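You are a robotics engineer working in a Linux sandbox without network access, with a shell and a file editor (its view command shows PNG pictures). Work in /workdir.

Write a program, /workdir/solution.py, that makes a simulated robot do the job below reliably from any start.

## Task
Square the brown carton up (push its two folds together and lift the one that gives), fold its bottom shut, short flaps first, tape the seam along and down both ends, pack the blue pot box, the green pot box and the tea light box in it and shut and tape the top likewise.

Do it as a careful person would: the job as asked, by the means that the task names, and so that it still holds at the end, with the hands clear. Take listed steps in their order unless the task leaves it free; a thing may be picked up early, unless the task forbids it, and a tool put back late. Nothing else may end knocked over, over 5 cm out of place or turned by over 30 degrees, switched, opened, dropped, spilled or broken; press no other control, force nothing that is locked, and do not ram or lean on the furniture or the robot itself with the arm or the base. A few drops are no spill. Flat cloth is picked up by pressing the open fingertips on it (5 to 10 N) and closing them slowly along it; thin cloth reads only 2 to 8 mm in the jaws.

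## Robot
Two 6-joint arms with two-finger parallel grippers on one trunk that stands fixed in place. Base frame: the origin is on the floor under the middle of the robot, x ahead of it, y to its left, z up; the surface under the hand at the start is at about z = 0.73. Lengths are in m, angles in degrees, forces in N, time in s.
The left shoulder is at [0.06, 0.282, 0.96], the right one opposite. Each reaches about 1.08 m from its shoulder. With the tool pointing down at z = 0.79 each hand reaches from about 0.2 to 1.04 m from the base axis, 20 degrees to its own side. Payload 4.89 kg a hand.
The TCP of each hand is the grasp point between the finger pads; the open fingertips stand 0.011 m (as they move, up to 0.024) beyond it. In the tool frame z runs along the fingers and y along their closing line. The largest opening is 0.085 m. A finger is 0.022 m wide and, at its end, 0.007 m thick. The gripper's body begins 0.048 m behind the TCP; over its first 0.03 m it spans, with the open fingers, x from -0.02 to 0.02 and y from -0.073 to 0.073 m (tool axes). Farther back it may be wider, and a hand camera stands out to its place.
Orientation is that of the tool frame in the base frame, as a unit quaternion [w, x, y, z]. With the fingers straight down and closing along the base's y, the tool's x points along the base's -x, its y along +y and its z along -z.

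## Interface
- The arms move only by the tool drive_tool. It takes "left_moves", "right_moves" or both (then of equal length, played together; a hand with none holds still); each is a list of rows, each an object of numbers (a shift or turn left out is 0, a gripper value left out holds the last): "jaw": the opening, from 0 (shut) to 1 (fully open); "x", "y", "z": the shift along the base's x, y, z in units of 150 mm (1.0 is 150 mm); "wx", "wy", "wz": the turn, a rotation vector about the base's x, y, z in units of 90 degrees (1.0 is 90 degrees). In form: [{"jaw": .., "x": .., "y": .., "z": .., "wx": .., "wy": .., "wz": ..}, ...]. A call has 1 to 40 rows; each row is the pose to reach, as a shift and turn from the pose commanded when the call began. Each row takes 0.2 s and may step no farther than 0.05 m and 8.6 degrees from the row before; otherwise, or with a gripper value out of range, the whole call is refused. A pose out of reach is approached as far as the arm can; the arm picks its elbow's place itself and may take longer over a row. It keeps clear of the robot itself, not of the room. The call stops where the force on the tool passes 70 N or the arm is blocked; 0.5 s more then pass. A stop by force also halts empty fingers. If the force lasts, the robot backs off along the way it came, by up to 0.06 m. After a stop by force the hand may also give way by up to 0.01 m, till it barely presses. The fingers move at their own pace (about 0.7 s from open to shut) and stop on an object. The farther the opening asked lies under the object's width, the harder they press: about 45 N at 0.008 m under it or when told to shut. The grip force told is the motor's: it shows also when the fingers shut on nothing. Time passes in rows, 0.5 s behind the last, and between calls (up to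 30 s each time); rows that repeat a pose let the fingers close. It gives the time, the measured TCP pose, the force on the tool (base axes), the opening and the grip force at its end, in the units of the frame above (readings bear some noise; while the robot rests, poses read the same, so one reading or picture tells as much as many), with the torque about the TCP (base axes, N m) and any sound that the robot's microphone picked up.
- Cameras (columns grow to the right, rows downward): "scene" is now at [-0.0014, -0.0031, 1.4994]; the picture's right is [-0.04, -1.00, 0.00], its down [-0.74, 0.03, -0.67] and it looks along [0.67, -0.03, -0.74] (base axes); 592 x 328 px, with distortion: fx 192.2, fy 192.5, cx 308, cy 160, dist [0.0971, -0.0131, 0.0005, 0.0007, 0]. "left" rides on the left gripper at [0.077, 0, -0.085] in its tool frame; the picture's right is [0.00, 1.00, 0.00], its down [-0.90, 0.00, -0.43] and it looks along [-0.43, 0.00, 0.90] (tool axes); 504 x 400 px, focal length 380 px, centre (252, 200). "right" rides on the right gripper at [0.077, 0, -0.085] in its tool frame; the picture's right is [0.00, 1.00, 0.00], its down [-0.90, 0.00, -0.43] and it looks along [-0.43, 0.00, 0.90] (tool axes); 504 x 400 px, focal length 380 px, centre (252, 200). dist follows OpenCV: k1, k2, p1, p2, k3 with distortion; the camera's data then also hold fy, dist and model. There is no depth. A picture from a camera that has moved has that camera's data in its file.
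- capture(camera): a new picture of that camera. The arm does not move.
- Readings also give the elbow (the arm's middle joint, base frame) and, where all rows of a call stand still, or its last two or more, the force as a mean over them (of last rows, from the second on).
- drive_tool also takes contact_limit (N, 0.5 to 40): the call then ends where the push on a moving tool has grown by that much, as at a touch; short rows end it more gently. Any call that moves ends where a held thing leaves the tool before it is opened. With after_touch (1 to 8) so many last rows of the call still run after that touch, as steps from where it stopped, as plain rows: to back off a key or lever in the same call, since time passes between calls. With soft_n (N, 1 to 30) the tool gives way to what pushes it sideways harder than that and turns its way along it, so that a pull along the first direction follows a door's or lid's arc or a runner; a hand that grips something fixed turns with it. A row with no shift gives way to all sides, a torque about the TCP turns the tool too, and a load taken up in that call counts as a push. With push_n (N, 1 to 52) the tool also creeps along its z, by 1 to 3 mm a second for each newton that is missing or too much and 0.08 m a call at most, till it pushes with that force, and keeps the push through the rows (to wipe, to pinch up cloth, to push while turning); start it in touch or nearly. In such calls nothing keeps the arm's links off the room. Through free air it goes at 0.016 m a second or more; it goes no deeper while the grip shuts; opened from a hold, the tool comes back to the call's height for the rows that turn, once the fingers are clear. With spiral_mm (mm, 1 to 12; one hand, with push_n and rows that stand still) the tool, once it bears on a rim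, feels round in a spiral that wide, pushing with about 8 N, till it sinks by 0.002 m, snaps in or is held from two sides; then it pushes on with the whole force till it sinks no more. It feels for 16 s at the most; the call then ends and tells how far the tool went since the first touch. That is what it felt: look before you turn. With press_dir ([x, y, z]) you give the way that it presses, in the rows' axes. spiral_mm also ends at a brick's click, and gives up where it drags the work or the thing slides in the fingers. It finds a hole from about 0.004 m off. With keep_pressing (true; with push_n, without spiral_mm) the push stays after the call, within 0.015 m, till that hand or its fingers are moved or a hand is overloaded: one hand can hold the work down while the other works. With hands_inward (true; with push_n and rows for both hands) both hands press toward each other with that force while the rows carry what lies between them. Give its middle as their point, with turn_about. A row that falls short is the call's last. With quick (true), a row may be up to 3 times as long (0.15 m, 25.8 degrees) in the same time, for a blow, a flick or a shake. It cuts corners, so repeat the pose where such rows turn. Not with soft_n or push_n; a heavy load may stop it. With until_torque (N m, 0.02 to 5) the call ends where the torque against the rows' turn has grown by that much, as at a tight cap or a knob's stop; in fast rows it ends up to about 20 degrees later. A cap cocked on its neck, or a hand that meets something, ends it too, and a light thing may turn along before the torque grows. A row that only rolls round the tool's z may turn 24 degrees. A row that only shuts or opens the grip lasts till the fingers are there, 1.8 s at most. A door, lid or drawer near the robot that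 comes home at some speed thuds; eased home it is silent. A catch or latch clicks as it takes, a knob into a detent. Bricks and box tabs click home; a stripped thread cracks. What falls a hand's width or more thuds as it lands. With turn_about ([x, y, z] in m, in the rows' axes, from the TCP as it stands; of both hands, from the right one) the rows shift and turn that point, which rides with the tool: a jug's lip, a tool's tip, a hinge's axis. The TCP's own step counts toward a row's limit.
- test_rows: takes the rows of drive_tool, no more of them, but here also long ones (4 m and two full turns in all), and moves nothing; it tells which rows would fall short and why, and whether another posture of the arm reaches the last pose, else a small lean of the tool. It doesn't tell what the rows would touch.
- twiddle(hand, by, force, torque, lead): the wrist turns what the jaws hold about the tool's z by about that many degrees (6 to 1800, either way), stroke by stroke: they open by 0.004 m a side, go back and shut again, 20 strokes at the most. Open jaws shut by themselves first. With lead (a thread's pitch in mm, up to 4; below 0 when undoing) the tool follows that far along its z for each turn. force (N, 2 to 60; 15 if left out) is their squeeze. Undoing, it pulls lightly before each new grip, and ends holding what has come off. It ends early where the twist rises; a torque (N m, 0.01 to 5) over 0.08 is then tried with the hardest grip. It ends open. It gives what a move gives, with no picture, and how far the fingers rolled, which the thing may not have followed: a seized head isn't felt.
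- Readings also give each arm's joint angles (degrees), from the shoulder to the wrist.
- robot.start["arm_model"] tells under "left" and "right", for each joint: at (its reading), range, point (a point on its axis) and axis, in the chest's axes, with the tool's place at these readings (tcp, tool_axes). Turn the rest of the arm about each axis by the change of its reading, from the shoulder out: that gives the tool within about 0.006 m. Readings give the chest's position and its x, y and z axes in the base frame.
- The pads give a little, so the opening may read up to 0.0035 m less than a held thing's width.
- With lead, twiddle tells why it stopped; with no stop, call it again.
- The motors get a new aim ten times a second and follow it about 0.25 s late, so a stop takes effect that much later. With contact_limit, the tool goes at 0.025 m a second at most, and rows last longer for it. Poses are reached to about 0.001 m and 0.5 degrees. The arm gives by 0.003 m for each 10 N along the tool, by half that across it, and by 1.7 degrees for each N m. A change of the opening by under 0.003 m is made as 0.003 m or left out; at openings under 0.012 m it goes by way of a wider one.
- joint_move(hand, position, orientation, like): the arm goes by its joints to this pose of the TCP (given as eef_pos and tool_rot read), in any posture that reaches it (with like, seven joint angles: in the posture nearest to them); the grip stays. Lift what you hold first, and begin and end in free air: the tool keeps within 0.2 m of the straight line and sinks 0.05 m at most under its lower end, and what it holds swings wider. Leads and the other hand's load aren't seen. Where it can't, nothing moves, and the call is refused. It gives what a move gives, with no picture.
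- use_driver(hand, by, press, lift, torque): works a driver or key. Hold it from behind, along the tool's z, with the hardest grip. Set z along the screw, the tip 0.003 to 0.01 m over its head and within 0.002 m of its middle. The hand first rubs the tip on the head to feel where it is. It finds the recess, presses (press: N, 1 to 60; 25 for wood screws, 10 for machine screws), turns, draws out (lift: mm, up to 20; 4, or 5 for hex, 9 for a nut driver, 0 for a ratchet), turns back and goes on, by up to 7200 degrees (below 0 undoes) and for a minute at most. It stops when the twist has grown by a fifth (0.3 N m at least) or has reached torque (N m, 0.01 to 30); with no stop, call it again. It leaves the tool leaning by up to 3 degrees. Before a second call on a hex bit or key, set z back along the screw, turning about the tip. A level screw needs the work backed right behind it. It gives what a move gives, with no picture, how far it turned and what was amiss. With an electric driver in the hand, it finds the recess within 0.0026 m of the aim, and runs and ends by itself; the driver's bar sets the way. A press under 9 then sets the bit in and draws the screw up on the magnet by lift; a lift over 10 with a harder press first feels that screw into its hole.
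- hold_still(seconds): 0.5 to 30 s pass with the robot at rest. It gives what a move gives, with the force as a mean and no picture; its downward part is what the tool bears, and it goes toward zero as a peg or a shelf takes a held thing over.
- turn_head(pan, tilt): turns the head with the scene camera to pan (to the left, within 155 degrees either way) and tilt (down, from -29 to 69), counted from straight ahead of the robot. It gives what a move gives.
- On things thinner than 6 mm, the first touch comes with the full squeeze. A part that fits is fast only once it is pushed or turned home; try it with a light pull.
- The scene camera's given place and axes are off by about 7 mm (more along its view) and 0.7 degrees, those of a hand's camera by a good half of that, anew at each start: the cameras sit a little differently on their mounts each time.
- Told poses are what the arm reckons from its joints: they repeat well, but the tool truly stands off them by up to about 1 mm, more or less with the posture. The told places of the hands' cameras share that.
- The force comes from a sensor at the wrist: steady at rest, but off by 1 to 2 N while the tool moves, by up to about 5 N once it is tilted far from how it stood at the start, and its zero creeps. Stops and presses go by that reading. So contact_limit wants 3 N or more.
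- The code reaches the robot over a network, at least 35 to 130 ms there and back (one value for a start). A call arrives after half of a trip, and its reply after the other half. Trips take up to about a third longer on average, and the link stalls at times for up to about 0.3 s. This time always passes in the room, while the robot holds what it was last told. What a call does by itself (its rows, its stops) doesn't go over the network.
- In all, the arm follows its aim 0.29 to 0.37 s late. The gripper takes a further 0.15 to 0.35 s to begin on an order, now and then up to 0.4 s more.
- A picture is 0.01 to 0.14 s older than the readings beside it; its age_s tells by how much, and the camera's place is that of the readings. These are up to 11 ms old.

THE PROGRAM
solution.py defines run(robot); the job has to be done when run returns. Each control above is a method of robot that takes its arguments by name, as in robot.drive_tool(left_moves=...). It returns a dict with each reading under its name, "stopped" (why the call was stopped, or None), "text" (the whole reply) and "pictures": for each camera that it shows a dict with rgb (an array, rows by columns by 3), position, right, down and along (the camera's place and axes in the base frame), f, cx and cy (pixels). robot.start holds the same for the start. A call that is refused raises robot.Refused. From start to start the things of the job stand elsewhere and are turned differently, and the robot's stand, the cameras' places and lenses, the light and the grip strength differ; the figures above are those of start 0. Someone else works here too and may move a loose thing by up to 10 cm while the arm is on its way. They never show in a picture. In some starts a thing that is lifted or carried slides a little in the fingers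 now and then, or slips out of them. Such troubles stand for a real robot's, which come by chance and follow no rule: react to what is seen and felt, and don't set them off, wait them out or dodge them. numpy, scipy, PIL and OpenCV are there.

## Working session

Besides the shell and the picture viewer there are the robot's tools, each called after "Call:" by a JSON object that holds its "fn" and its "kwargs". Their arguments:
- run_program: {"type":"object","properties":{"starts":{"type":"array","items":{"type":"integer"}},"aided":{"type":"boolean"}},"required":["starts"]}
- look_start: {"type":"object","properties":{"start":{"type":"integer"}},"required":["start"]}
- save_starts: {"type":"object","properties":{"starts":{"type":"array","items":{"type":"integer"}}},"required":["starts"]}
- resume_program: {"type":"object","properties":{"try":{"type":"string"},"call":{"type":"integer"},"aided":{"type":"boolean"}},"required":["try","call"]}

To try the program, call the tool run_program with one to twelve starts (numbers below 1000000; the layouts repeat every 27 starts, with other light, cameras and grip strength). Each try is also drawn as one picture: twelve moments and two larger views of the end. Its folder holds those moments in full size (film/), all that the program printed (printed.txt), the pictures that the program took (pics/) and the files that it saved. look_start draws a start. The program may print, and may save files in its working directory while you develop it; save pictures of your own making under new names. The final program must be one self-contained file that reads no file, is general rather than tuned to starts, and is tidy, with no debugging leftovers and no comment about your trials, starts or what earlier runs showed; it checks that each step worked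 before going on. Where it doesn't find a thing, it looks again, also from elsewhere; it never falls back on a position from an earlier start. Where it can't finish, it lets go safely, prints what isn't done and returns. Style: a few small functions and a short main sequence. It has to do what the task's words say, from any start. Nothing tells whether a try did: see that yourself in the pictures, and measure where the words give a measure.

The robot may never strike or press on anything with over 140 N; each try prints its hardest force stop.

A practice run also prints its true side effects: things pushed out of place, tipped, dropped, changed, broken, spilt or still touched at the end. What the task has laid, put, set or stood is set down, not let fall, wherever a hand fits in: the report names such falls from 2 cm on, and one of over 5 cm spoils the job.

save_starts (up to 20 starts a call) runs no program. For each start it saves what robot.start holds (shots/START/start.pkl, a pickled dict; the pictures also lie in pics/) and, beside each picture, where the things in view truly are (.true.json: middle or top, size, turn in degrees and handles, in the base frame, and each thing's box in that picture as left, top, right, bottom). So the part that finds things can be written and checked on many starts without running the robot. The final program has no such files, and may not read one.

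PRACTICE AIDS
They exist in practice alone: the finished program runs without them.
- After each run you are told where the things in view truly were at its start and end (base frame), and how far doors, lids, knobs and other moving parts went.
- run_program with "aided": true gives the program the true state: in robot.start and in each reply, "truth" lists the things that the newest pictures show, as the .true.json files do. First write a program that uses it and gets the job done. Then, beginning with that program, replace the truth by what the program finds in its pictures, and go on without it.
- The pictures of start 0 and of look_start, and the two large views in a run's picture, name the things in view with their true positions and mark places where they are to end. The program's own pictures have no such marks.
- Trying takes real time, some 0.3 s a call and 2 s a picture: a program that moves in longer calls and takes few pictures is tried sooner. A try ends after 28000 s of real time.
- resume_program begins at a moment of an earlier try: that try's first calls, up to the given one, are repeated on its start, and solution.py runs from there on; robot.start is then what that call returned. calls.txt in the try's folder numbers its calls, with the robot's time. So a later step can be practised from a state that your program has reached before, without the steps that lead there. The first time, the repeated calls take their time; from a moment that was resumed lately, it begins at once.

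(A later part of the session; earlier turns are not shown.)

```bash
cd /workdir && cat src/a_core.py src/b_poses.py
```

```text
import itertools
import re

import cv2
import numpy as np
from scipy.spatial.transform import Rotation

X, Y, Z = np.eye(3)
HANDS = ('left', 'right')
SIDE = {'left': 1, 'right': -1}
JOINT_RANGE = np.array([[-170, 170], [-38, 112], [2, 159], [-66, 273], [-170, 170], [-175, 175]])  # without folding onto itself
inv = np.linalg.inv
norm = np.linalg.norm


class Trouble(Exception):
    """A step did not work."""


class Slipped(Trouble):
    """The hand lost what it held."""


# ---------------------------------------------------------------- geometry

def unit(v):
    return np.asarray(v, float) / norm(v)


def cross(a, b):
    return np.array([a[1] * b[2] - a[2] * b[1], a[2] * b[0] - a[0] * b[2], a[0] * b[1] - a[1] * b[0]])


def heading(deg):
    return np.array([np.cos(np.radians(deg)), np.sin(np.radians(deg)), 0.0])


def azimuth(v):
    return np.degrees(np.arctan2(v[1], v[0]))


def wrap(deg, period=360):
    return (deg + period / 2) % period - period / 2


def sind(deg):
    return np.sin(np.radians(deg))


def cosd(deg):
    return np.cos(np.radians(deg))


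def pose(p=(0, 0, 0), R=np.eye(3)):
    T = np.eye(4)
    T[:3, :3], T[:3, 3] = R, p
    return T


def shift(x=0.0, y=0.0, z=0.0):
    return pose((x, y, z))


def turn(axis, deg):
    return pose(R=cv2.Rodrigues(unit(axis) * np.radians(deg))[0])


def pointing(z, x):
    """Orientation with its z along z and its x as near to x as can be."""
    z = unit(z)
    x = unit(x - z * (z @ x))
    return pose(R=np.array([x, cross(z, x), z]).T)


def apply(T, p):
    return np.asarray(p, float) @ T[:3, :3].T + T[:3, 3]


def rotvec(A, B):
    """The turn from A to B about base axes, in degrees."""
    return np.degrees(Rotation.from_matrix(B[:3, :3] @ A[:3, :3].T).as_rotvec())


def between(A, B, t):
    R = Rotation.from_rotvec(np.radians(rotvec(A, B)) * t).as_matrix() @ A[:3, :3]
    return pose(A[:3, 3] * (1 - t) + B[:3, 3] * t, R)


def apart(A, B):
    return norm(A[:3, 3] - B[:3, 3])


# ---------------------------------------------------------------- arm model

def shoulder(hand):
    return np.array([0.06, 0.42 * SIDE[hand], 0.96])


def arm_points(hand, q):
    """Tool pose, the arm's joints from shoulder to wrist, and the elbow's axis at joint angles q."""
    s = SIDE[hand]
    out, side = heading(-s * q[0]), s * heading(90 - s * q[0])
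    elbow = shoulder(hand) + 0.425 * (sind(q[1]) * out + cosd(q[1]) * Z)
    wrist1 = elbow + 0.392 * (sind(q[1] + q[2]) * out + cosd(q[1] + q[2]) * Z)
    pitch = q[1] + q[2] - q[3]
    axis = cosd(pitch) * out - sind(pitch) * Z
    wrist2 = wrist1 - 0.1333 * side
    wrist3 = wrist2 + 0.1 * axis
    z = -sind(q[4]) * (sind(pitch) * out + cosd(pitch) * Z) - cosd(q[4]) * side
    T = pose(wrist3 + 0.242 * z) @ pointing(z, -axis) @ turn(Z, -s * q[5])
    return T, (shoulder(hand), elbow, wrist1, wrist2, wrist3), side


def joints(hand, T):
    """Joint angles for a tool pose in the arm's usual posture; out of reach, the elbow comes out straight."""
    s, z = SIDE[hand], T[:3, 2]
    d = T[:3, 3] - 0.242 * z - shoulder(hand)
    pan = azimuth(d) + s * np.degrees(np.arcsin(min(1, 0.1333 / norm(d[:2]))))
    out, left = heading(pan), heading(pan + 90)
    axis = unit(cross(z, left))
    far, high = (d - 0.1 * axis) @ out, (d - 0.1 * axis)[2]
    c = np.clip((far ** 2 + high ** 2 - 0.425 ** 2 - 0.392 ** 2) / (2 * 0.425 * 0.392), -1, 1)
    elbow = np.degrees(np.arccos(c))
    lift = np.degrees(np.arctan2(far, high) - np.arctan2(0.392 * sind(elbow), 0.425 + 0.392 * c))
    pitch = np.degrees(np.arctan2(-axis[2], axis @ out))
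    swing = np.degrees(np.arctan2(z @ cross(left, axis), -s * z @ left))
    roll = -s * np.degrees(np.arctan2(T[:3, 0] @ cross(axis, z), -T[:3, 0] @ axis))
    return np.array([-s * pan, lift, elbow, wrap(lift + elbow - pitch - 103) + 103, swing, roll])


def angles(poses):
    return {h: joints(h, T) for h, T in poses.items()}


# ---------------------------------------------------------------- moving

class Arms:
    """Both arms. A dict of hand: tool pose (4 x 4, base frame) is one station; a path is a list of stations."""

    def __init__(self, robot):
        self.robot, self.last = robot, robot.start
        self.aim = {h: self.measured(h) for h in HANDS}
        self.sounds = []

    def measured(self, hand):
        w, x, y, z = self.last[hand + '_tool_rot']
        return pose(self.last[hand + '_eef_pos'], Rotation.from_quat([x, y, z, w]).as_matrix())

    def force(self, hand):
        return np.array(self.last[hand + '_force'])

    def width(self, hand):
        return self.last[hand + '_grip_width']

    def grip(self, hand):
        return self.last[hand + '_grip_force']

    def _row(self, hand, T, opening):
        step = np.r_[(T[:3, 3] - self.aim[hand][:3, 3]) / 0.15, rotvec(self.aim[hand], T) / 90]
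        row = dict(zip(('x', 'y', 'z', 'wx', 'wy', 'wz'), map(float, step)))
        return row if opening is None else dict(row, jaw=float(min(1, opening / 0.085)))

    def _spaced(self, path, step, deg):
        """The path, from the present aim on, cut into rows that are short enough."""
        rows, at = [], self.aim
        for to in path:
            n = max(max(apart(at[h], T) / step, norm(rotvec(at[h], T)) / deg) for h, T in to.items())
            n = max(1, int(np.ceil(n - 1e-6)))
            rows += [{h: between(at[h], T, (i + 1) / n) for h, T in to.items()} for i in range(n)]
            at = to
        return rows

    def slide(self, path, opening=None, step=0.015, deg=7.5, limit=None, holding=False):
        """Go through the stations on straight lines; tells why it stopped, if it did."""
        rows = self._spaced(path, step, deg)
        openings = opening if isinstance(opening, dict) else dict.fromkeys(HANDS, opening)
        options = {'contact_limit': limit} if limit else {}
        while rows:
            now = list(itertools.takewhile(lambda row: all(norm(rotvec(self.aim[h], row[h])) < 160 for h in row), rows[:40]))
            self.last = self.robot.drive_tool(**{h + '_moves': [self._row(h, row[h], openings.get(h)) for row in now]
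                                                 for h in now[0]}, **options)
            self.sounds += [line for line in self.last['text'].splitlines() if 'heard' in line]
            stop = self.last['stopped'] or ('out of reach' in self.last['text'] and 'a pose is out of reach')
            if not stop:
                self.aim.update(now[-1])
                rows = rows[len(now):]
                continue
            self.aim = {h: self.measured(h) for h in HANDS}
            at_row = re.search(r'row (\d+)', stop)
            if 'left the tool' not in stop or not at_row:
                return stop
            if holding:
                raise Slipped('it slipped out of the fingers')
            rows = self._spaced(rows[int(at_row.group(1)) - 1:], 0.049, 8.5)
        return None

    def glide(self, path, *args, **options):
        stop = self.slide(path, *args, **options)
        if stop:
            raise Trouble(stop)

    def swing(self, stations, **options):
        """Go by the joints from the first set of joint angles through the others."""
        path, ts = [], np.linspace(0, 1, 41)
        for a, b in zip(stations, stations[1:]):
            def at(t):
                return {h: arm_points(h, a[h] + (b[h] - a[h]) * t)[0] for h in b}
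            fine = [at(t) for t in ts]
            rows = np.cumsum([0] + [max(max(apart(p[h], q[h]) / 0.035, norm(rotvec(p[h], q[h])) / 8) for h in b) + 1e-6
                                    for p, q in zip(fine, fine[1:])])
            path += [at(t) for t in np.interp(np.linspace(0, rows[-1], int(rows[-1]) + 2)[1:], rows, ts)]
        return self.slide(path, step=0.049, deg=8.5, **options)

    def wait(self, hands, rows=2, opening=None, **options):
        self.glide([{h: self.aim[h] for h in hands}] * rows, opening, **options)

    def feel(self, station, values, along, newtons, **options):
        """Step through station(value) until the hands are pushed back, each along its direction, that much harder.

        It gives the value for just that push."""
        self.glide([station(values[0])] * 3, **options)
        free, push = {h: self.force(h) for h in along}, 0.0
        for before, value in zip(values, values[1:]):
            self.glide([station(value)] * 3, **options)
            less, push = push, np.mean([(self.force(h) - free[h]) @ way for h, way in along.items()])
            if push > newtons:
                return np.interp(newtons, [less, push], [before, value])
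        raise Trouble('nothing was felt where something should be')


# ---------------------------------------------------------------- the things, and where the hands go on them
# A carton frame has its origin in the middle of the upper face, x along the seam towards the left hand's end, z up.

LENGTH, WIDTH, WALL, FLAP, CARD = 0.2, 0.14, 0.101, 0.07, 0.0035
UPRIGHT, UPENDED = 0.1072, 0.1755  # height of the upper face, with the lower flaps shut and open
FLOOR = 0.004                      # height of the floor inside, between the short flaps
FOLD_STOP = 135                    # how far the folds of the flat carton open
BOXES = {'blue pot box': (0.054, 0.054, 0.042), 'green pot box': (0.054, 0.054, 0.042),
         'tea light box': (0.12, 0.042, 0.036)}
CAMERA = pose((0.077, 0, -0.085)) @ pointing((-0.43, 0, 0.9), X)
GUN_AXIS = 0.029                   # the gun's frame lies on the board, x from handle to roller
ROLLER = np.array([0.139, -0.049, GUN_AXIS])
DOWN_THE_END = 0.046               # the tape goes about half way down the end walls


def raised(poses, z):
    return {h: shift(z=z) @ T for h, T in poses.items()}


class Opening:
    """The hands on the two folds of the carton: gives is 1 if the left fold gives, -1 if the right one does."""

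    def __init__(self, gives, tilt):
        self.gives, self.tilt = gives, tilt
        self.lower = dict.fromkeys(HANDS, 0.0)  # how much lower each hand goes to just touch the board

    def lying(self, flat, angle, up=0.0):
        """Frame on the diagonal of the carton, which is opened by angle and rests on its lower crease."""
        lifted = np.interp(angle, [0, 15, 50, 180], [0, 0, 25, 90])
        return (flat @ shift(-0.03 * self.gives, 0, 0.0065 + up) @ turn(Y, self.gives * (lifted - angle / 2))
                @ shift(0.03 * self.gives * cosd(angle / 2), 0, 0.17 * sind(angle / 2)))

    def standing(self, spot, up=0.0):
        """Frame on the diagonal of the carton, which stands on its top flaps."""
        return spot @ turn(Z, 48 * self.gives) @ shift(z=FLAP + WALL / 2 + up) @ turn(X, 90)

    def hands(self, diagonal, angle, squeeze=0.0):
        half = 0.17 * cosd(angle / 2) + CARD * sind(angle / 2) - squeeze
        high = 0.03 * self.gives * sind(angle / 2)
        deep, lean = np.interp(angle, [110, 128], [0, 0.008]), np.interp(angle, [20, 60], [0, 12])
        return {h: diagonal @ shift(s * half, 0, s * high - deep - self.lower[h]) @ turn(Y, s * lean) @ turn(X, -self.tilt)
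                @ pointing(-Z, s * X) @ shift(x=0.011, z=-0.024) for h, s in SIDE.items()}


def hinge(carton, hand, long):
    """Frame on the hinge of that hand's flap, x outward."""
    if long:
        return carton @ turn(Z, 90 * SIDE[hand]) @ shift(WIDTH / 2, 0, -CARD)
    return carton @ turn(Z, 90 - 90 * SIDE[hand]) @ shift(LENGTH / 2, 0, -0.0077)


def on_flap(at, angle, lean, radius, gap=0.0, inner=False, spread=False, yaw=0, camera=1):
    """Fingertips on a flap that is folded inward by angle."""
    R = turn(Z, yaw) @ turn(Y, lean) @ pointing(-Z, camera * X)
    normal = np.array([cosd(angle), 0, sind(angle)]) * (-1 if inner else 1)
    off = (0 if inner else CARD) + gap + abs(normal @ R[:3, :2]) @ [0.011, 0.0495 if spread else 0.007]
    tip = radius * np.array([-sind(angle), 0, cosd(angle)]) + normal * off
    return at @ pose(tip) @ R @ shift(z=-0.011 if spread else -0.024)


def on_short_flaps(carton, angle, gap=0.0):
    lean = np.interp(angle, [100, 150], [20, 0])
    return {h: on_flap(hinge(carton, h, False), angle, lean, 0.045, gap) for h in HANDS}


def in_long_flaps(carton, angle, gap=0.0):
    return {h: on_flap(hinge(carton, h, True), angle, 20, 0.042, gap, inner=True) for h in HANDS}


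def on_long_flaps(carton, angle, out=0.0, down=0.0):
    """The hands push against each other, beside the middle, which leaves room for the right hand to hold the seam."""
    radius, lean = np.interp(angle, [-50, -25, 10], [0.05, 0.048, 0.044]), np.interp(angle, [10, 80], [20, 40])
    gap = max(0, 0.025 * sind(-angle - 20)) - down
    return {h: on_flap(hinge(carton @ shift(-0.03), h, True) @ shift(x=out), angle, lean, radius, gap) for h in HANDS}


def only(hand, station):
    return {hand: station[hand]}


def on_second_flap(carton, angle, yaw, gap=0.0, radius=None, along=0.05):
    radius = radius or np.interp(angle, [0, 60], [0.04, 0.045])
    at = hinge(carton, 'right', True) @ shift(y=along)
    return {'right': on_flap(at, angle, 40, radius, gap, spread=True, yaw=-yaw, camera=-1)}


def on_seam(carton, along, yaw, gap=0.0):
    """The open right hand, one finger on each long flap."""
    return on_second_flap(carton, 90, yaw, gap, 0.064, along)


def on_ends(axis, tilt, squeeze=0.0):
    """Half-open fingertips on the two end walls."""
    return {h: axis @ turn(X, tilt) @ shift(x=s * (LENGTH / 2 + CARD - squeeze)) @ turn(Y, s * 25)
            @ pointing(-Z, s * X) @ shift(x=0.011, z=-0.02) for h, s in SIDE.items()}


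def box_grip(name):
    """The tool in a box's frame: from above, across its width, the camera towards its x."""
    length, width, height = BOXES[name]
    return shift(-min(0.012, (length - width) / 2), 0, height + 0.004) @ pointing(-Z, X)


def box_turns(name):
    return [turn(Z, yaw) for yaw in range(0, 360, 90 if BOXES[name][0] == BOXES[name][1] else 180)]


def box_slots(carton, name):
    """Frames for a box in the carton. They are stacked across its middle, where the short flaps swing past."""
    floor = carton @ shift(z=FLOOR - UPRIGHT)
    if name == 'tea light box':
        return [floor @ shift(z=BOXES['blue pot box'][2]) @ turn(Z, yaw) for yaw in (90, -90)]
    side = 1 if name == 'blue pot box' else -1
    return [floor @ shift(y=-0.032 * side) @ turn(Z, 90 * side)]


def gun_grip(lean, up):
    return shift(-0.065, -0.018, GUN_AXIS + up) @ pointing((sind(lean), 0, -cosd(lean)), np.array([cosd(lean), 0, sind(lean)]))


GUN_TAKEN, GUN_HELD = gun_grip(40, 0.003), gun_grip(46, 0.002)  # lifted, the gun sags until it lies on the palm


def rolling(carton, along, up, pitch, grip=GUN_HELD):
    """The left hand, with the gun's roller at that place and its handle pitched up from behind."""
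    return {'left': carton @ shift(along, 0, up) @ turn(Y, pitch) @ turn(X, -90) @ pose(-ROLLER) @ grip}


def viewing(point, along, distance, up):
    return pose(point - unit(along) * distance) @ pointing(along, up) @ inv(CAMERA)
```

```bash
cd /workdir && cat src/c_plan.py src/d_truth.py
```

```text
# ---------------------------------------------------------------- room to move

GUN_BALLS = np.array([[-0.14, -0.018, 0, 0.018], [-0.1, -0.018, 0, 0.018], [0.032, 0.01, 0, 0.058],
                      [0.09, -0.03, 0, 0.032], [0.132, -0.043, 0, 0.028]])
GUN_LOAD = {'left': np.c_[apply(inv(GUN_HELD), GUN_BALLS[:, :3] + GUN_AXIS * Z), GUN_BALLS[:, 3]]}
BOARD, FLAT = (0.84, 0.33), (0.34, 0.241)
WORK_AREA, SPREAD = (0.3, 0.25), (0.21, 0.26)
ENOUGH = 0.025
CHANCE = np.random.default_rng(0)


class Bench:
    """Where the things are. Their frames lie on the board; the board's x points to the left hand's end."""

    def __init__(self, board, leaflet):
        self.board, self.leaflet = board, leaflet
        self.gun, self.boxes, self.carton, self.carton_size = None, {}, None, None
        self.loads = {}    # hand: what it carries, as balls in its tool frame
        self.busy = set()  # hands that hold or carry something

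    def put_carton(self, frame, size):
        self.carton, self.carton_size = frame.copy(), size
        self.carton[2, 3] = self.board[2, 3]

    def gun_parts(self):
        parts = [(-0.09, -0.018, (0.13, 0.024, 0.046)), (0.034, 0.01, (0.11, 0.11, 0.058)), (0.09, -0.035, (0.128, 0.056, 0.058))]
        return [] if self.gun is None else [(self.gun @ shift(x, y), size) for x, y, size in parts]

    def from_gun(self, areas):
        return min(gap_between(*part, *area) for part in self.gun_parts() for area in areas)

    def loose(self):
        """Frame and size of the gun's parts and the boxes, as far as they lie about."""
        return self.gun_parts() + [(T, BOXES[name]) for name, T in self.boxes.items()]

    def blocks(self, everything):
        """Things to keep clear of, each as the inverse of its frame and its half size."""
        things = [(self.board @ shift(z=-1.005), (3, 3, 1)), (self.leaflet @ turn(X, 26.8) @ shift(0, -0.03, -0.15), (0.42, 0.09, 0.3))]
        if everything:
            things += self.loose() + ([] if self.carton is None else [(self.carton, self.carton_size)])
        return [(inv(T @ shift(z=size[2] / 2)), np.array(size) / 2) for T, size in things]


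def arm_balls(hand, q, load, fingers):
    """The arm as balls (x, y, z, radius), from the shoulder out; the first 18 end at the wrist."""
    T, (base, elbow, wrist1, wrist2, wrist3), side = arm_points(hand, q)
    rods = [(base - 0.138 * side, elbow - 0.138 * side, 0.06), (elbow - 0.16 * side, elbow, 0.06), (elbow, wrist1, 0.045),
            (wrist1 + 0.02 * side, wrist2, 0.042), (1.25 * wrist2 - 0.25 * wrist3, wrist3, 0.042)]
    tool = [((0, 0, -0.267), (0, 0, -0.11), 0.042), ((0, -0.045, -0.066), (0, 0.045, -0.066), 0.02),
            ((0, 0, -0.09), (0.07, 0, -0.09), 0.027)]
    if fingers:
        tool += [((0, s * 0.05, -0.04), (0, s * 0.038, 0.008), 0.013) for s in (-1, 1)]
    ends = np.array([(*a, r, *b, r) for a, b, r in rods] + [(*apply(T, a), r, *apply(T, b), r) for a, b, r in tool])
    t = np.linspace(0, 1, 6)[:, None, None]
    balls = (ends[:, :4] * (1 - t) + ends[:, 4:] * t).transpose(1, 0, 2).reshape(-1, 4)
    return balls if load is None else np.vstack([balls, np.c_[apply(T, load[:, :3]), load[:, 3]]])


def from_trunk(x, y, z, radius):
    """The trunk is a beam with a shoulder at each end; over its middle there is more room."""
    return (np.maximum(x - np.where((z > 1) & (abs(y) < 0.2), 0, 0.07), abs(y) - 0.52) - radius).min()


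def margins(qs, blocks, loads, fingers=False, resting=()):
    """Distances of the arms to the ends of their reach, to the trunk, to the blocks and to each other."""
    found, arms = [], list(resting)
    for hand, q in qs.items():
        balls = arm_balls(hand, q, loads.get(hand), fingers)
        arms.append(balls)
        found += [0.817 * (1 - cosd(q[2] / 2)) - 0.004, 0.006 * (q[:, None] - JOINT_RANGE).dot([[1, 0], [0, -1]]).min(),
                  0.004 * (82 - abs(abs(q[4]) - 90)), from_trunk(*balls[18:].T)]
        found += [(norm(np.maximum(abs(apply(T, balls[:, :3])) - half, 0), axis=1) - balls[:, 3]).min() for T, half in blocks]
    for a, b in itertools.combinations(arms, 2):
        found.append((norm(a[:, None, :3] - b[:, :3], axis=2) - a[:, None, 3] - b[:, 3]).min())
    return np.array(found)


def least_room(bench, stations, loads={}, needed=0.0):
    """The room at the tightest of the stations; it gives up as soon as that is under what is needed."""
    blocks, least = bench.blocks(False), ENOUGH
    for station in stations:
        least = min(least, *margins(angles(station), blocks, loads))
        if least <= needed:
            break
    return least


def route(bench, start, goal):
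    """Joint angles to go through: directly, or over the things, or by a detour that is searched at random."""
    blocks = bench.blocks(True)
    resting = [arm_balls(h, q, bench.loads.get(h), True) for h, q in start.items() if h not in goal]
    first, last = (np.array([qs[h] for h in goal]) for qs in (start, goal))

    def room_at(q):
        return margins(dict(zip(goal, q)), blocks, bench.loads, True, resting)

    def clear(*way):
        between_them = [a + (b - a) * t for a, b in zip(way, way[1:]) for t in np.linspace(0, 1, int(abs(a - b).max() / 2.5) + 3)[1:]]
        return all((room_at(q) > needed).all() for q in CHANCE.permutation(between_them))

    def lifted(q, z):
        return np.array([joints(h, shift(z=z) @ arm_points(h, one)[0]) for h, one in zip(goal, q)])

    def shortened(way):
        skip = next((i for i in range(len(way) - 1, 1, -1) if clear(way[0], way[i])), 1)
        return way if len(way) < 3 else way[:1] + shortened(way[skip:])

    def taut(way):
        for i in list(range(1, len(way) - 1)) * 12:
            q = way[i] + ((way[i - 1] + way[i + 1]) / 2 - way[i]) * CHANCE.random(first.shape) ** 2
            way[i] = q if clear(way[i - 1], q, way[i + 1]) else way[i]
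        return way

    most = np.minimum(room_at(first), room_at(last)) - 0.003
    wanted = np.r_[np.full(len(most) - 1, ENOUGH), 0.045]
    needed, trees = np.minimum(most, wanted), ([[first]], [[last]])
    for z in (0, 0.05, 0.1, 0.16):
        way = [first, lifted(first, z), lifted(last, z), last]
        if clear(*way):
            return [dict(zip(goal, q)) for q in shortened(way)]
    for attempt in range(4000):
        needed = np.minimum(most, wanted * (1 - attempt / 6000))
        q = first + (last - first) * CHANCE.random() + CHANCE.normal(0, min(30, attempt / 4), first.shape)
        grown, other = trees[attempt % 2], trees[1 - attempt % 2]
        way = min(grown, key=lambda way: norm(way[-1] - q))
        q = way[-1] + (q - way[-1]) * min(1, 15 / (abs(q - way[-1]).max() + 1e-9))
        if clear(way[-1], q):
            grown.append(way + [q])
            rest = min(other, key=lambda way: norm(way[-1] - q))
            if clear(q, rest[-1]):
                way = way + [q] + rest[::-1]
                return [dict(zip(goal, q)) for q in taut(shortened(way[::-1] if attempt % 2 else way))]
    raise Trouble('there is no free way for the arm')


def gap_between(A, size_a, B, size_b):
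    """Distance of two rectangles on the board; below 0 where they overlap."""
    axes = np.vstack([A[:2, :2].T, B[:2, :2].T])
    reach = abs(axes @ A[:2, :2]) @ np.array(size_a[:2]) / 2 + abs(axes @ B[:2, :2]) @ np.array(size_b[:2]) / 2
    return (abs(axes @ (A[:2, 3] - B[:2, 3])) - reach).max()


def overhang(bench, T, size):
    on_board = inv(bench.board) @ T
    return max(0, *(abs(on_board[:2, 3]) + abs(on_board[:2, :2]) @ np.array(size[:2]) / 2 - np.array(BOARD) / 2))


# ---------------------------------------------------------------- choosing places and postures

def best(options, score):
    """The option with the highest score, and that score; of equals, the first."""
    scores = [score(option) for option in options]
    return options[int(np.argmax(scores))], max(scores)


def holding_yaw(bench, carton):
    """How the right hand is best turned while it holds the flaps for the tape."""
    def score(yaw):
        first, second = on_seam(carton, 0.05, yaw), on_seam(carton, -0.045, yaw)
        taping = [{**rolling(carton, 0.124, -0.046, 145), **second}, {**rolling(carton, -0.15, -0.046, 70), **first},
                  {**rolling(carton, -0.04, 0.009, 70), **first}, {**rolling(carton, 0.085, 0.011, 120), **second},
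                  {**rolling(carton, 0.16, 0.03, 130), **second}]
        shut = on_long_flaps(carton, 90)
        folding = [{**shut, **on_second_flap(carton, -20, yaw, 0.035)}, raised(first, 0.05), {**shut, **first}]
        least = least_room(bench, taping, GUN_LOAD)
        return least if least <= 0 else min(least, least_room(bench, folding))
    return best([20, 35, 50], score)


def tipping_tilt(bench, spot):
    """The hands' tilt from which the carton is best tipped by a quarter turn."""
    def score(tilt):
        return least_room(bench, (on_ends(spot @ shift(z=z), tilt + more, squeeze)
                                  for more in (0, 90, 10, 20, 30, 45) for z, squeeze in ((0.0735, -0.04), (0.125, 0))))
    return best([-45, -55, -35, -65], score)


def spot_room(bench, spot, opening, needed):
    """The room for the whole job with the carton standing there."""
    low, high = spot @ shift(z=UPRIGHT), spot @ shift(z=UPENDED)
    stations = [in_long_flaps(low, -100), on_long_flaps(low, -50, 0.035), raised(in_long_flaps(low, 0, 0.016), 0.05),
                opening.hands(opening.standing(spot, 0.14), FOLD_STOP), opening.hands(opening.standing(spot), 50, -0.01)]
    for carton in (high, low):
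        stations += [on_long_flaps(carton, 0, 0.035), on_long_flaps(carton, 90), on_short_flaps(carton, 120), on_short_flaps(carton, 150),
                     raised(on_short_flaps(carton, 0, 0.025), 0.05)]
    least = least_room(bench, stations, needed=needed)
    for choose, frame in ((holding_yaw, high), (holding_yaw, low), (tipping_tilt, spot)):
        if least > needed:
            least = min(least, choose(bench, frame)[1])
    return least


def opening_area(flat):
    """The flat carton, and the room for the leaning hands at its folds."""
    return [(flat, FLAT), (flat @ shift(y=0.04), (FLAT[0] + 0.11, 0.13))]


def hand_gap(name, box, carton):
    """Distance of the hand and its camera from the spread carton while it takes a box."""
    hand = box @ box_grip(name)
    return min(gap_between(hand, (0.05, 0.145), carton, SPREAD), gap_between(hand @ shift(0.03), (0.15, 0.085), carton, SPREAD))


def box_gap(name, box, areas, spot):
    """How far a box keeps out of the areas, and of the way of the work at that spot."""
    gaps = [gap_between(box, BOXES[name], *area) for area in [*areas, (spot, WORK_AREA)]]
    return min(*gaps, max(hand_gap(name, box @ turned, spot) for turned in box_turns(name)) - 0.005)


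def in_the_way(bench, areas, spot):
    return [name for name, box in bench.boxes.items() if box_gap(name, box, areas, spot) < 0]


def choose_spot(bench, opening):
    """Where on the board to work: with room for the arms, and with few boxes to set aside."""
    def cost(spot):
        return 0.002 * len(in_the_way(bench, [], spot)) + 0.2 * overhang(bench, spot, (LENGTH + 0.02, WIDTH + 0.02))
    spots = [bench.board @ shift(x, y) @ turn(Z, yaw) for yaw in (0, -8, 8, -16, -26, -32, -38, -45)
             for y in (0.04, 0.02, 0.06, 0, 0.08, -0.03, -0.055, -0.075) for x in np.arange(0.06, -0.34, -0.022)]
    chosen, top = None, -0.02
    for price, spot in sorted(zip(map(cost, spots), spots), key=lambda pair: pair[0]):
        needed = max(0, top + price)
        if needed < ENOUGH - 0.001 and bench.from_gun([(spot, WORK_AREA)]) > 0.01:
            room = spot_room(bench, spot, opening, needed)
            if room > needed:
                chosen, top = spot, room - price
    if chosen is None:
        raise Trouble('no place on the board is within reach of both hands')
    return chosen


def choose_opening(bench, flat, gives):
    """The nearest place at which the flat carton can be opened, and how."""
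    def score(option):
        place, opening = option
        stations = [opening.hands(opening.lying(place, angle, up), angle, squeeze)
                    for angle, up, squeeze in ((0, 0, -0.015), (0, 0.07, -0.015), (FOLD_STOP, 0.06, 0))]
        cost = 0.1 * apart(place, flat) + 0.01 * (apart(place, flat) > 0) + 0.0003 * (30 - opening.tilt)
        return min(least_room(bench, stations), ENOUGH + bench.from_gun(opening_area(place)[1:])) - cost
    steps = (0, -0.03, 0.03, -0.06, 0.06, -0.1, 0.1)
    return best([(pose(bench.board[:3, :3] @ [x, y, 0]) @ flat, Opening(gives, tilt))
                 for x in steps for y in steps for tilt in (30, 20)], score)[0]


def choose_grip(bench, name, places):
    """Hand, frame of the box to take it by, and place to bring it to, with most room for fingers and arm."""
    grip, here = box_grip(name), bench.boxes[name]

    def score(option):
        hand, box, place = option
        beside = [gap_between(box @ grip, (0.022, BOXES[name][1] + 0.036), *thing) for thing in bench.loose() if thing[0] is not here]
        least = least_room(bench, [{hand: shift(z=z) @ T @ grip} for T, z in ((box, 0), (box, 0.1), (place, 0), (place, 0.18))])
        if bench.carton_size[2] > UPRIGHT:
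            least = min(least, 0.005 + hand_gap(name, box, bench.carton))
        return min([least] + [0.012 + gap for gap in beside]) - 0.001 * norm(shoulder(hand) - box[:3, 3])
    return best([(hand, here @ turned, place) for hand in HANDS for turned in box_turns(name) for place in places], score)[0]


def choose_view(bench, hands, point, distance, skip=0, among=HANDS):
    """A pose from which a hand's camera looks down on the point, near to how the arm stands."""
    def cost(station):
        (hand, q), = angles(station).items()
        return abs(q - hands[hand]).max() / 100 + 2 * (1 + (station[hand] @ CAMERA)[2, 2]) - 200 * min(
            ENOUGH, *margins({hand: q}, blocks, {}, True, [arms[h] for h in hands if h != hand]))
    blocks, arms = bench.blocks(True), {h: arm_balls(h, q, bench.loads.get(h), True) for h, q in hands.items()}
    views = [{hand: viewing(point, slant * heading(a) - Z, distance, heading(b))} for hand in among if hand not in bench.busy
             for slant, a in [(0, 0)] + [(0.4, a) for a in range(0, 360, 60)] for b in range(0, 360, 45)]
    return sorted(views, key=cost)[skip]


def free_places(bench, name, areas, spot):
    """Places on the board or on the table behind it where a box is in nobody's way, the best first."""
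    size, here = BOXES[name], bench.boxes[name]
    others = areas + [(T, s) for T, s in bench.loose() if T is not here] + [(bench.leaflet, (0.46, 0.17))]
    places = [bench.board @ shift(x, y) @ turn(Z, yaw) for x in np.arange(-0.39, 0.4, 0.02)
              for y in np.linspace(-0.135, 0.135, 13) for yaw in (0, 90)]
    places = [T for T in places if overhang(bench, T, size) < 0.001]
    places += [bench.board @ shift(x, -0.205, -0.012) for x in np.arange(-0.35, 0.36, 0.02)]
    places = [T for T in places if norm(T[:2, 3]) < 0.88]
    gaps = [min(0.035, box_gap(name, T, others, spot)) for T in places]
    return [T for T, gap in sorted(zip(places, gaps), key=lambda pair: apart(pair[0], here) - 20 * pair[1]) if gap > 0.008]


# ---------------------------------------------------------------- DEV: eyes from the truth
class TruthEyes:
    def __init__(self, robot):
        self.robot, self.known = robot, {}
        self.take(robot.start)

    def take(self, reply):
        t = reply.get('truth') or []
        now = {x['name']: x for x in (t['things'] if isinstance(t, dict) else t)}
        self.known.update(now)
        return now

    def snap(self, cameras):
        now = {}
        for c in cameras:
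            now.update(self.take(self.robot.capture(camera=c)))
        return now

    def bench(self):
        K = self.known
        on = lambda t, z=0.742, more=0: pose([*t['centre'][:2], z]) @ turn(Z, t['yaw'] + more)
        if 'packing board' in K:
            board = on(K['packing board'], more=180)
        elif 'red tape gun' not in K:
            board = pose(true_frame('flat carton', K, None)[:3, 3]) @ turn(Z, 45) @ shift(-0.03)
        else:
            board = on(K['red tape gun']) @ turn(Z, 95) @ shift(-0.3)
        leaf = on(K['carton leaflet'], 0.863, 180) if 'carton leaflet' in K else board @ shift(0, -0.3, 0.121)
        return Bench(board, leaf)

    def glance(self):
        b = self.bench()
        return Bench(b.board, b.board @ shift(0, -0.3, 0.121))

    def survey(self):
        self.snap(['left', 'right', 'scene'])
        b, K = self.bench(), self.known
        b.gun = true_frame('tape gun', K, None)
        b.boxes = {n: true_frame(n, K, None) for n in BOXES}
        return b, true_frame('flat carton', K, None), 1

    def find(self, shape, guess, hands):
        now = self.snap(hands)
        found = true_frame(shape, now, guess)
        if found is None:
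            now.update(self.snap(['scene']))
            found = true_frame(shape, now, guess)
        print('  find', shape, 'off', None if found is None else off(guess, found))
        return guess if found is None else found

    def held(self, shape, hand, grip):
        now = self.snap([hand])
        tool = tool_of(self.robot.last, hand)
        if shape in BOXES and shape in now:
            t = now[shape]
            print('  held', shape, t, 'expected centre', apply(tool @ inv(grip), (0, 0, BOXES[shape][2] / 2)).round(4))
        elif 'red tape gun' in now:
            print('  held', now['red tape gun'], 'expected centre', apply(tool @ inv(grip), (0, 0, GUN_AXIS)).round(4),
                  'handle', apply(tool @ inv(grip), (-0.093, -0.018, GUN_AXIS)).round(4))
        return grip


Eyes = TruthEyes
```

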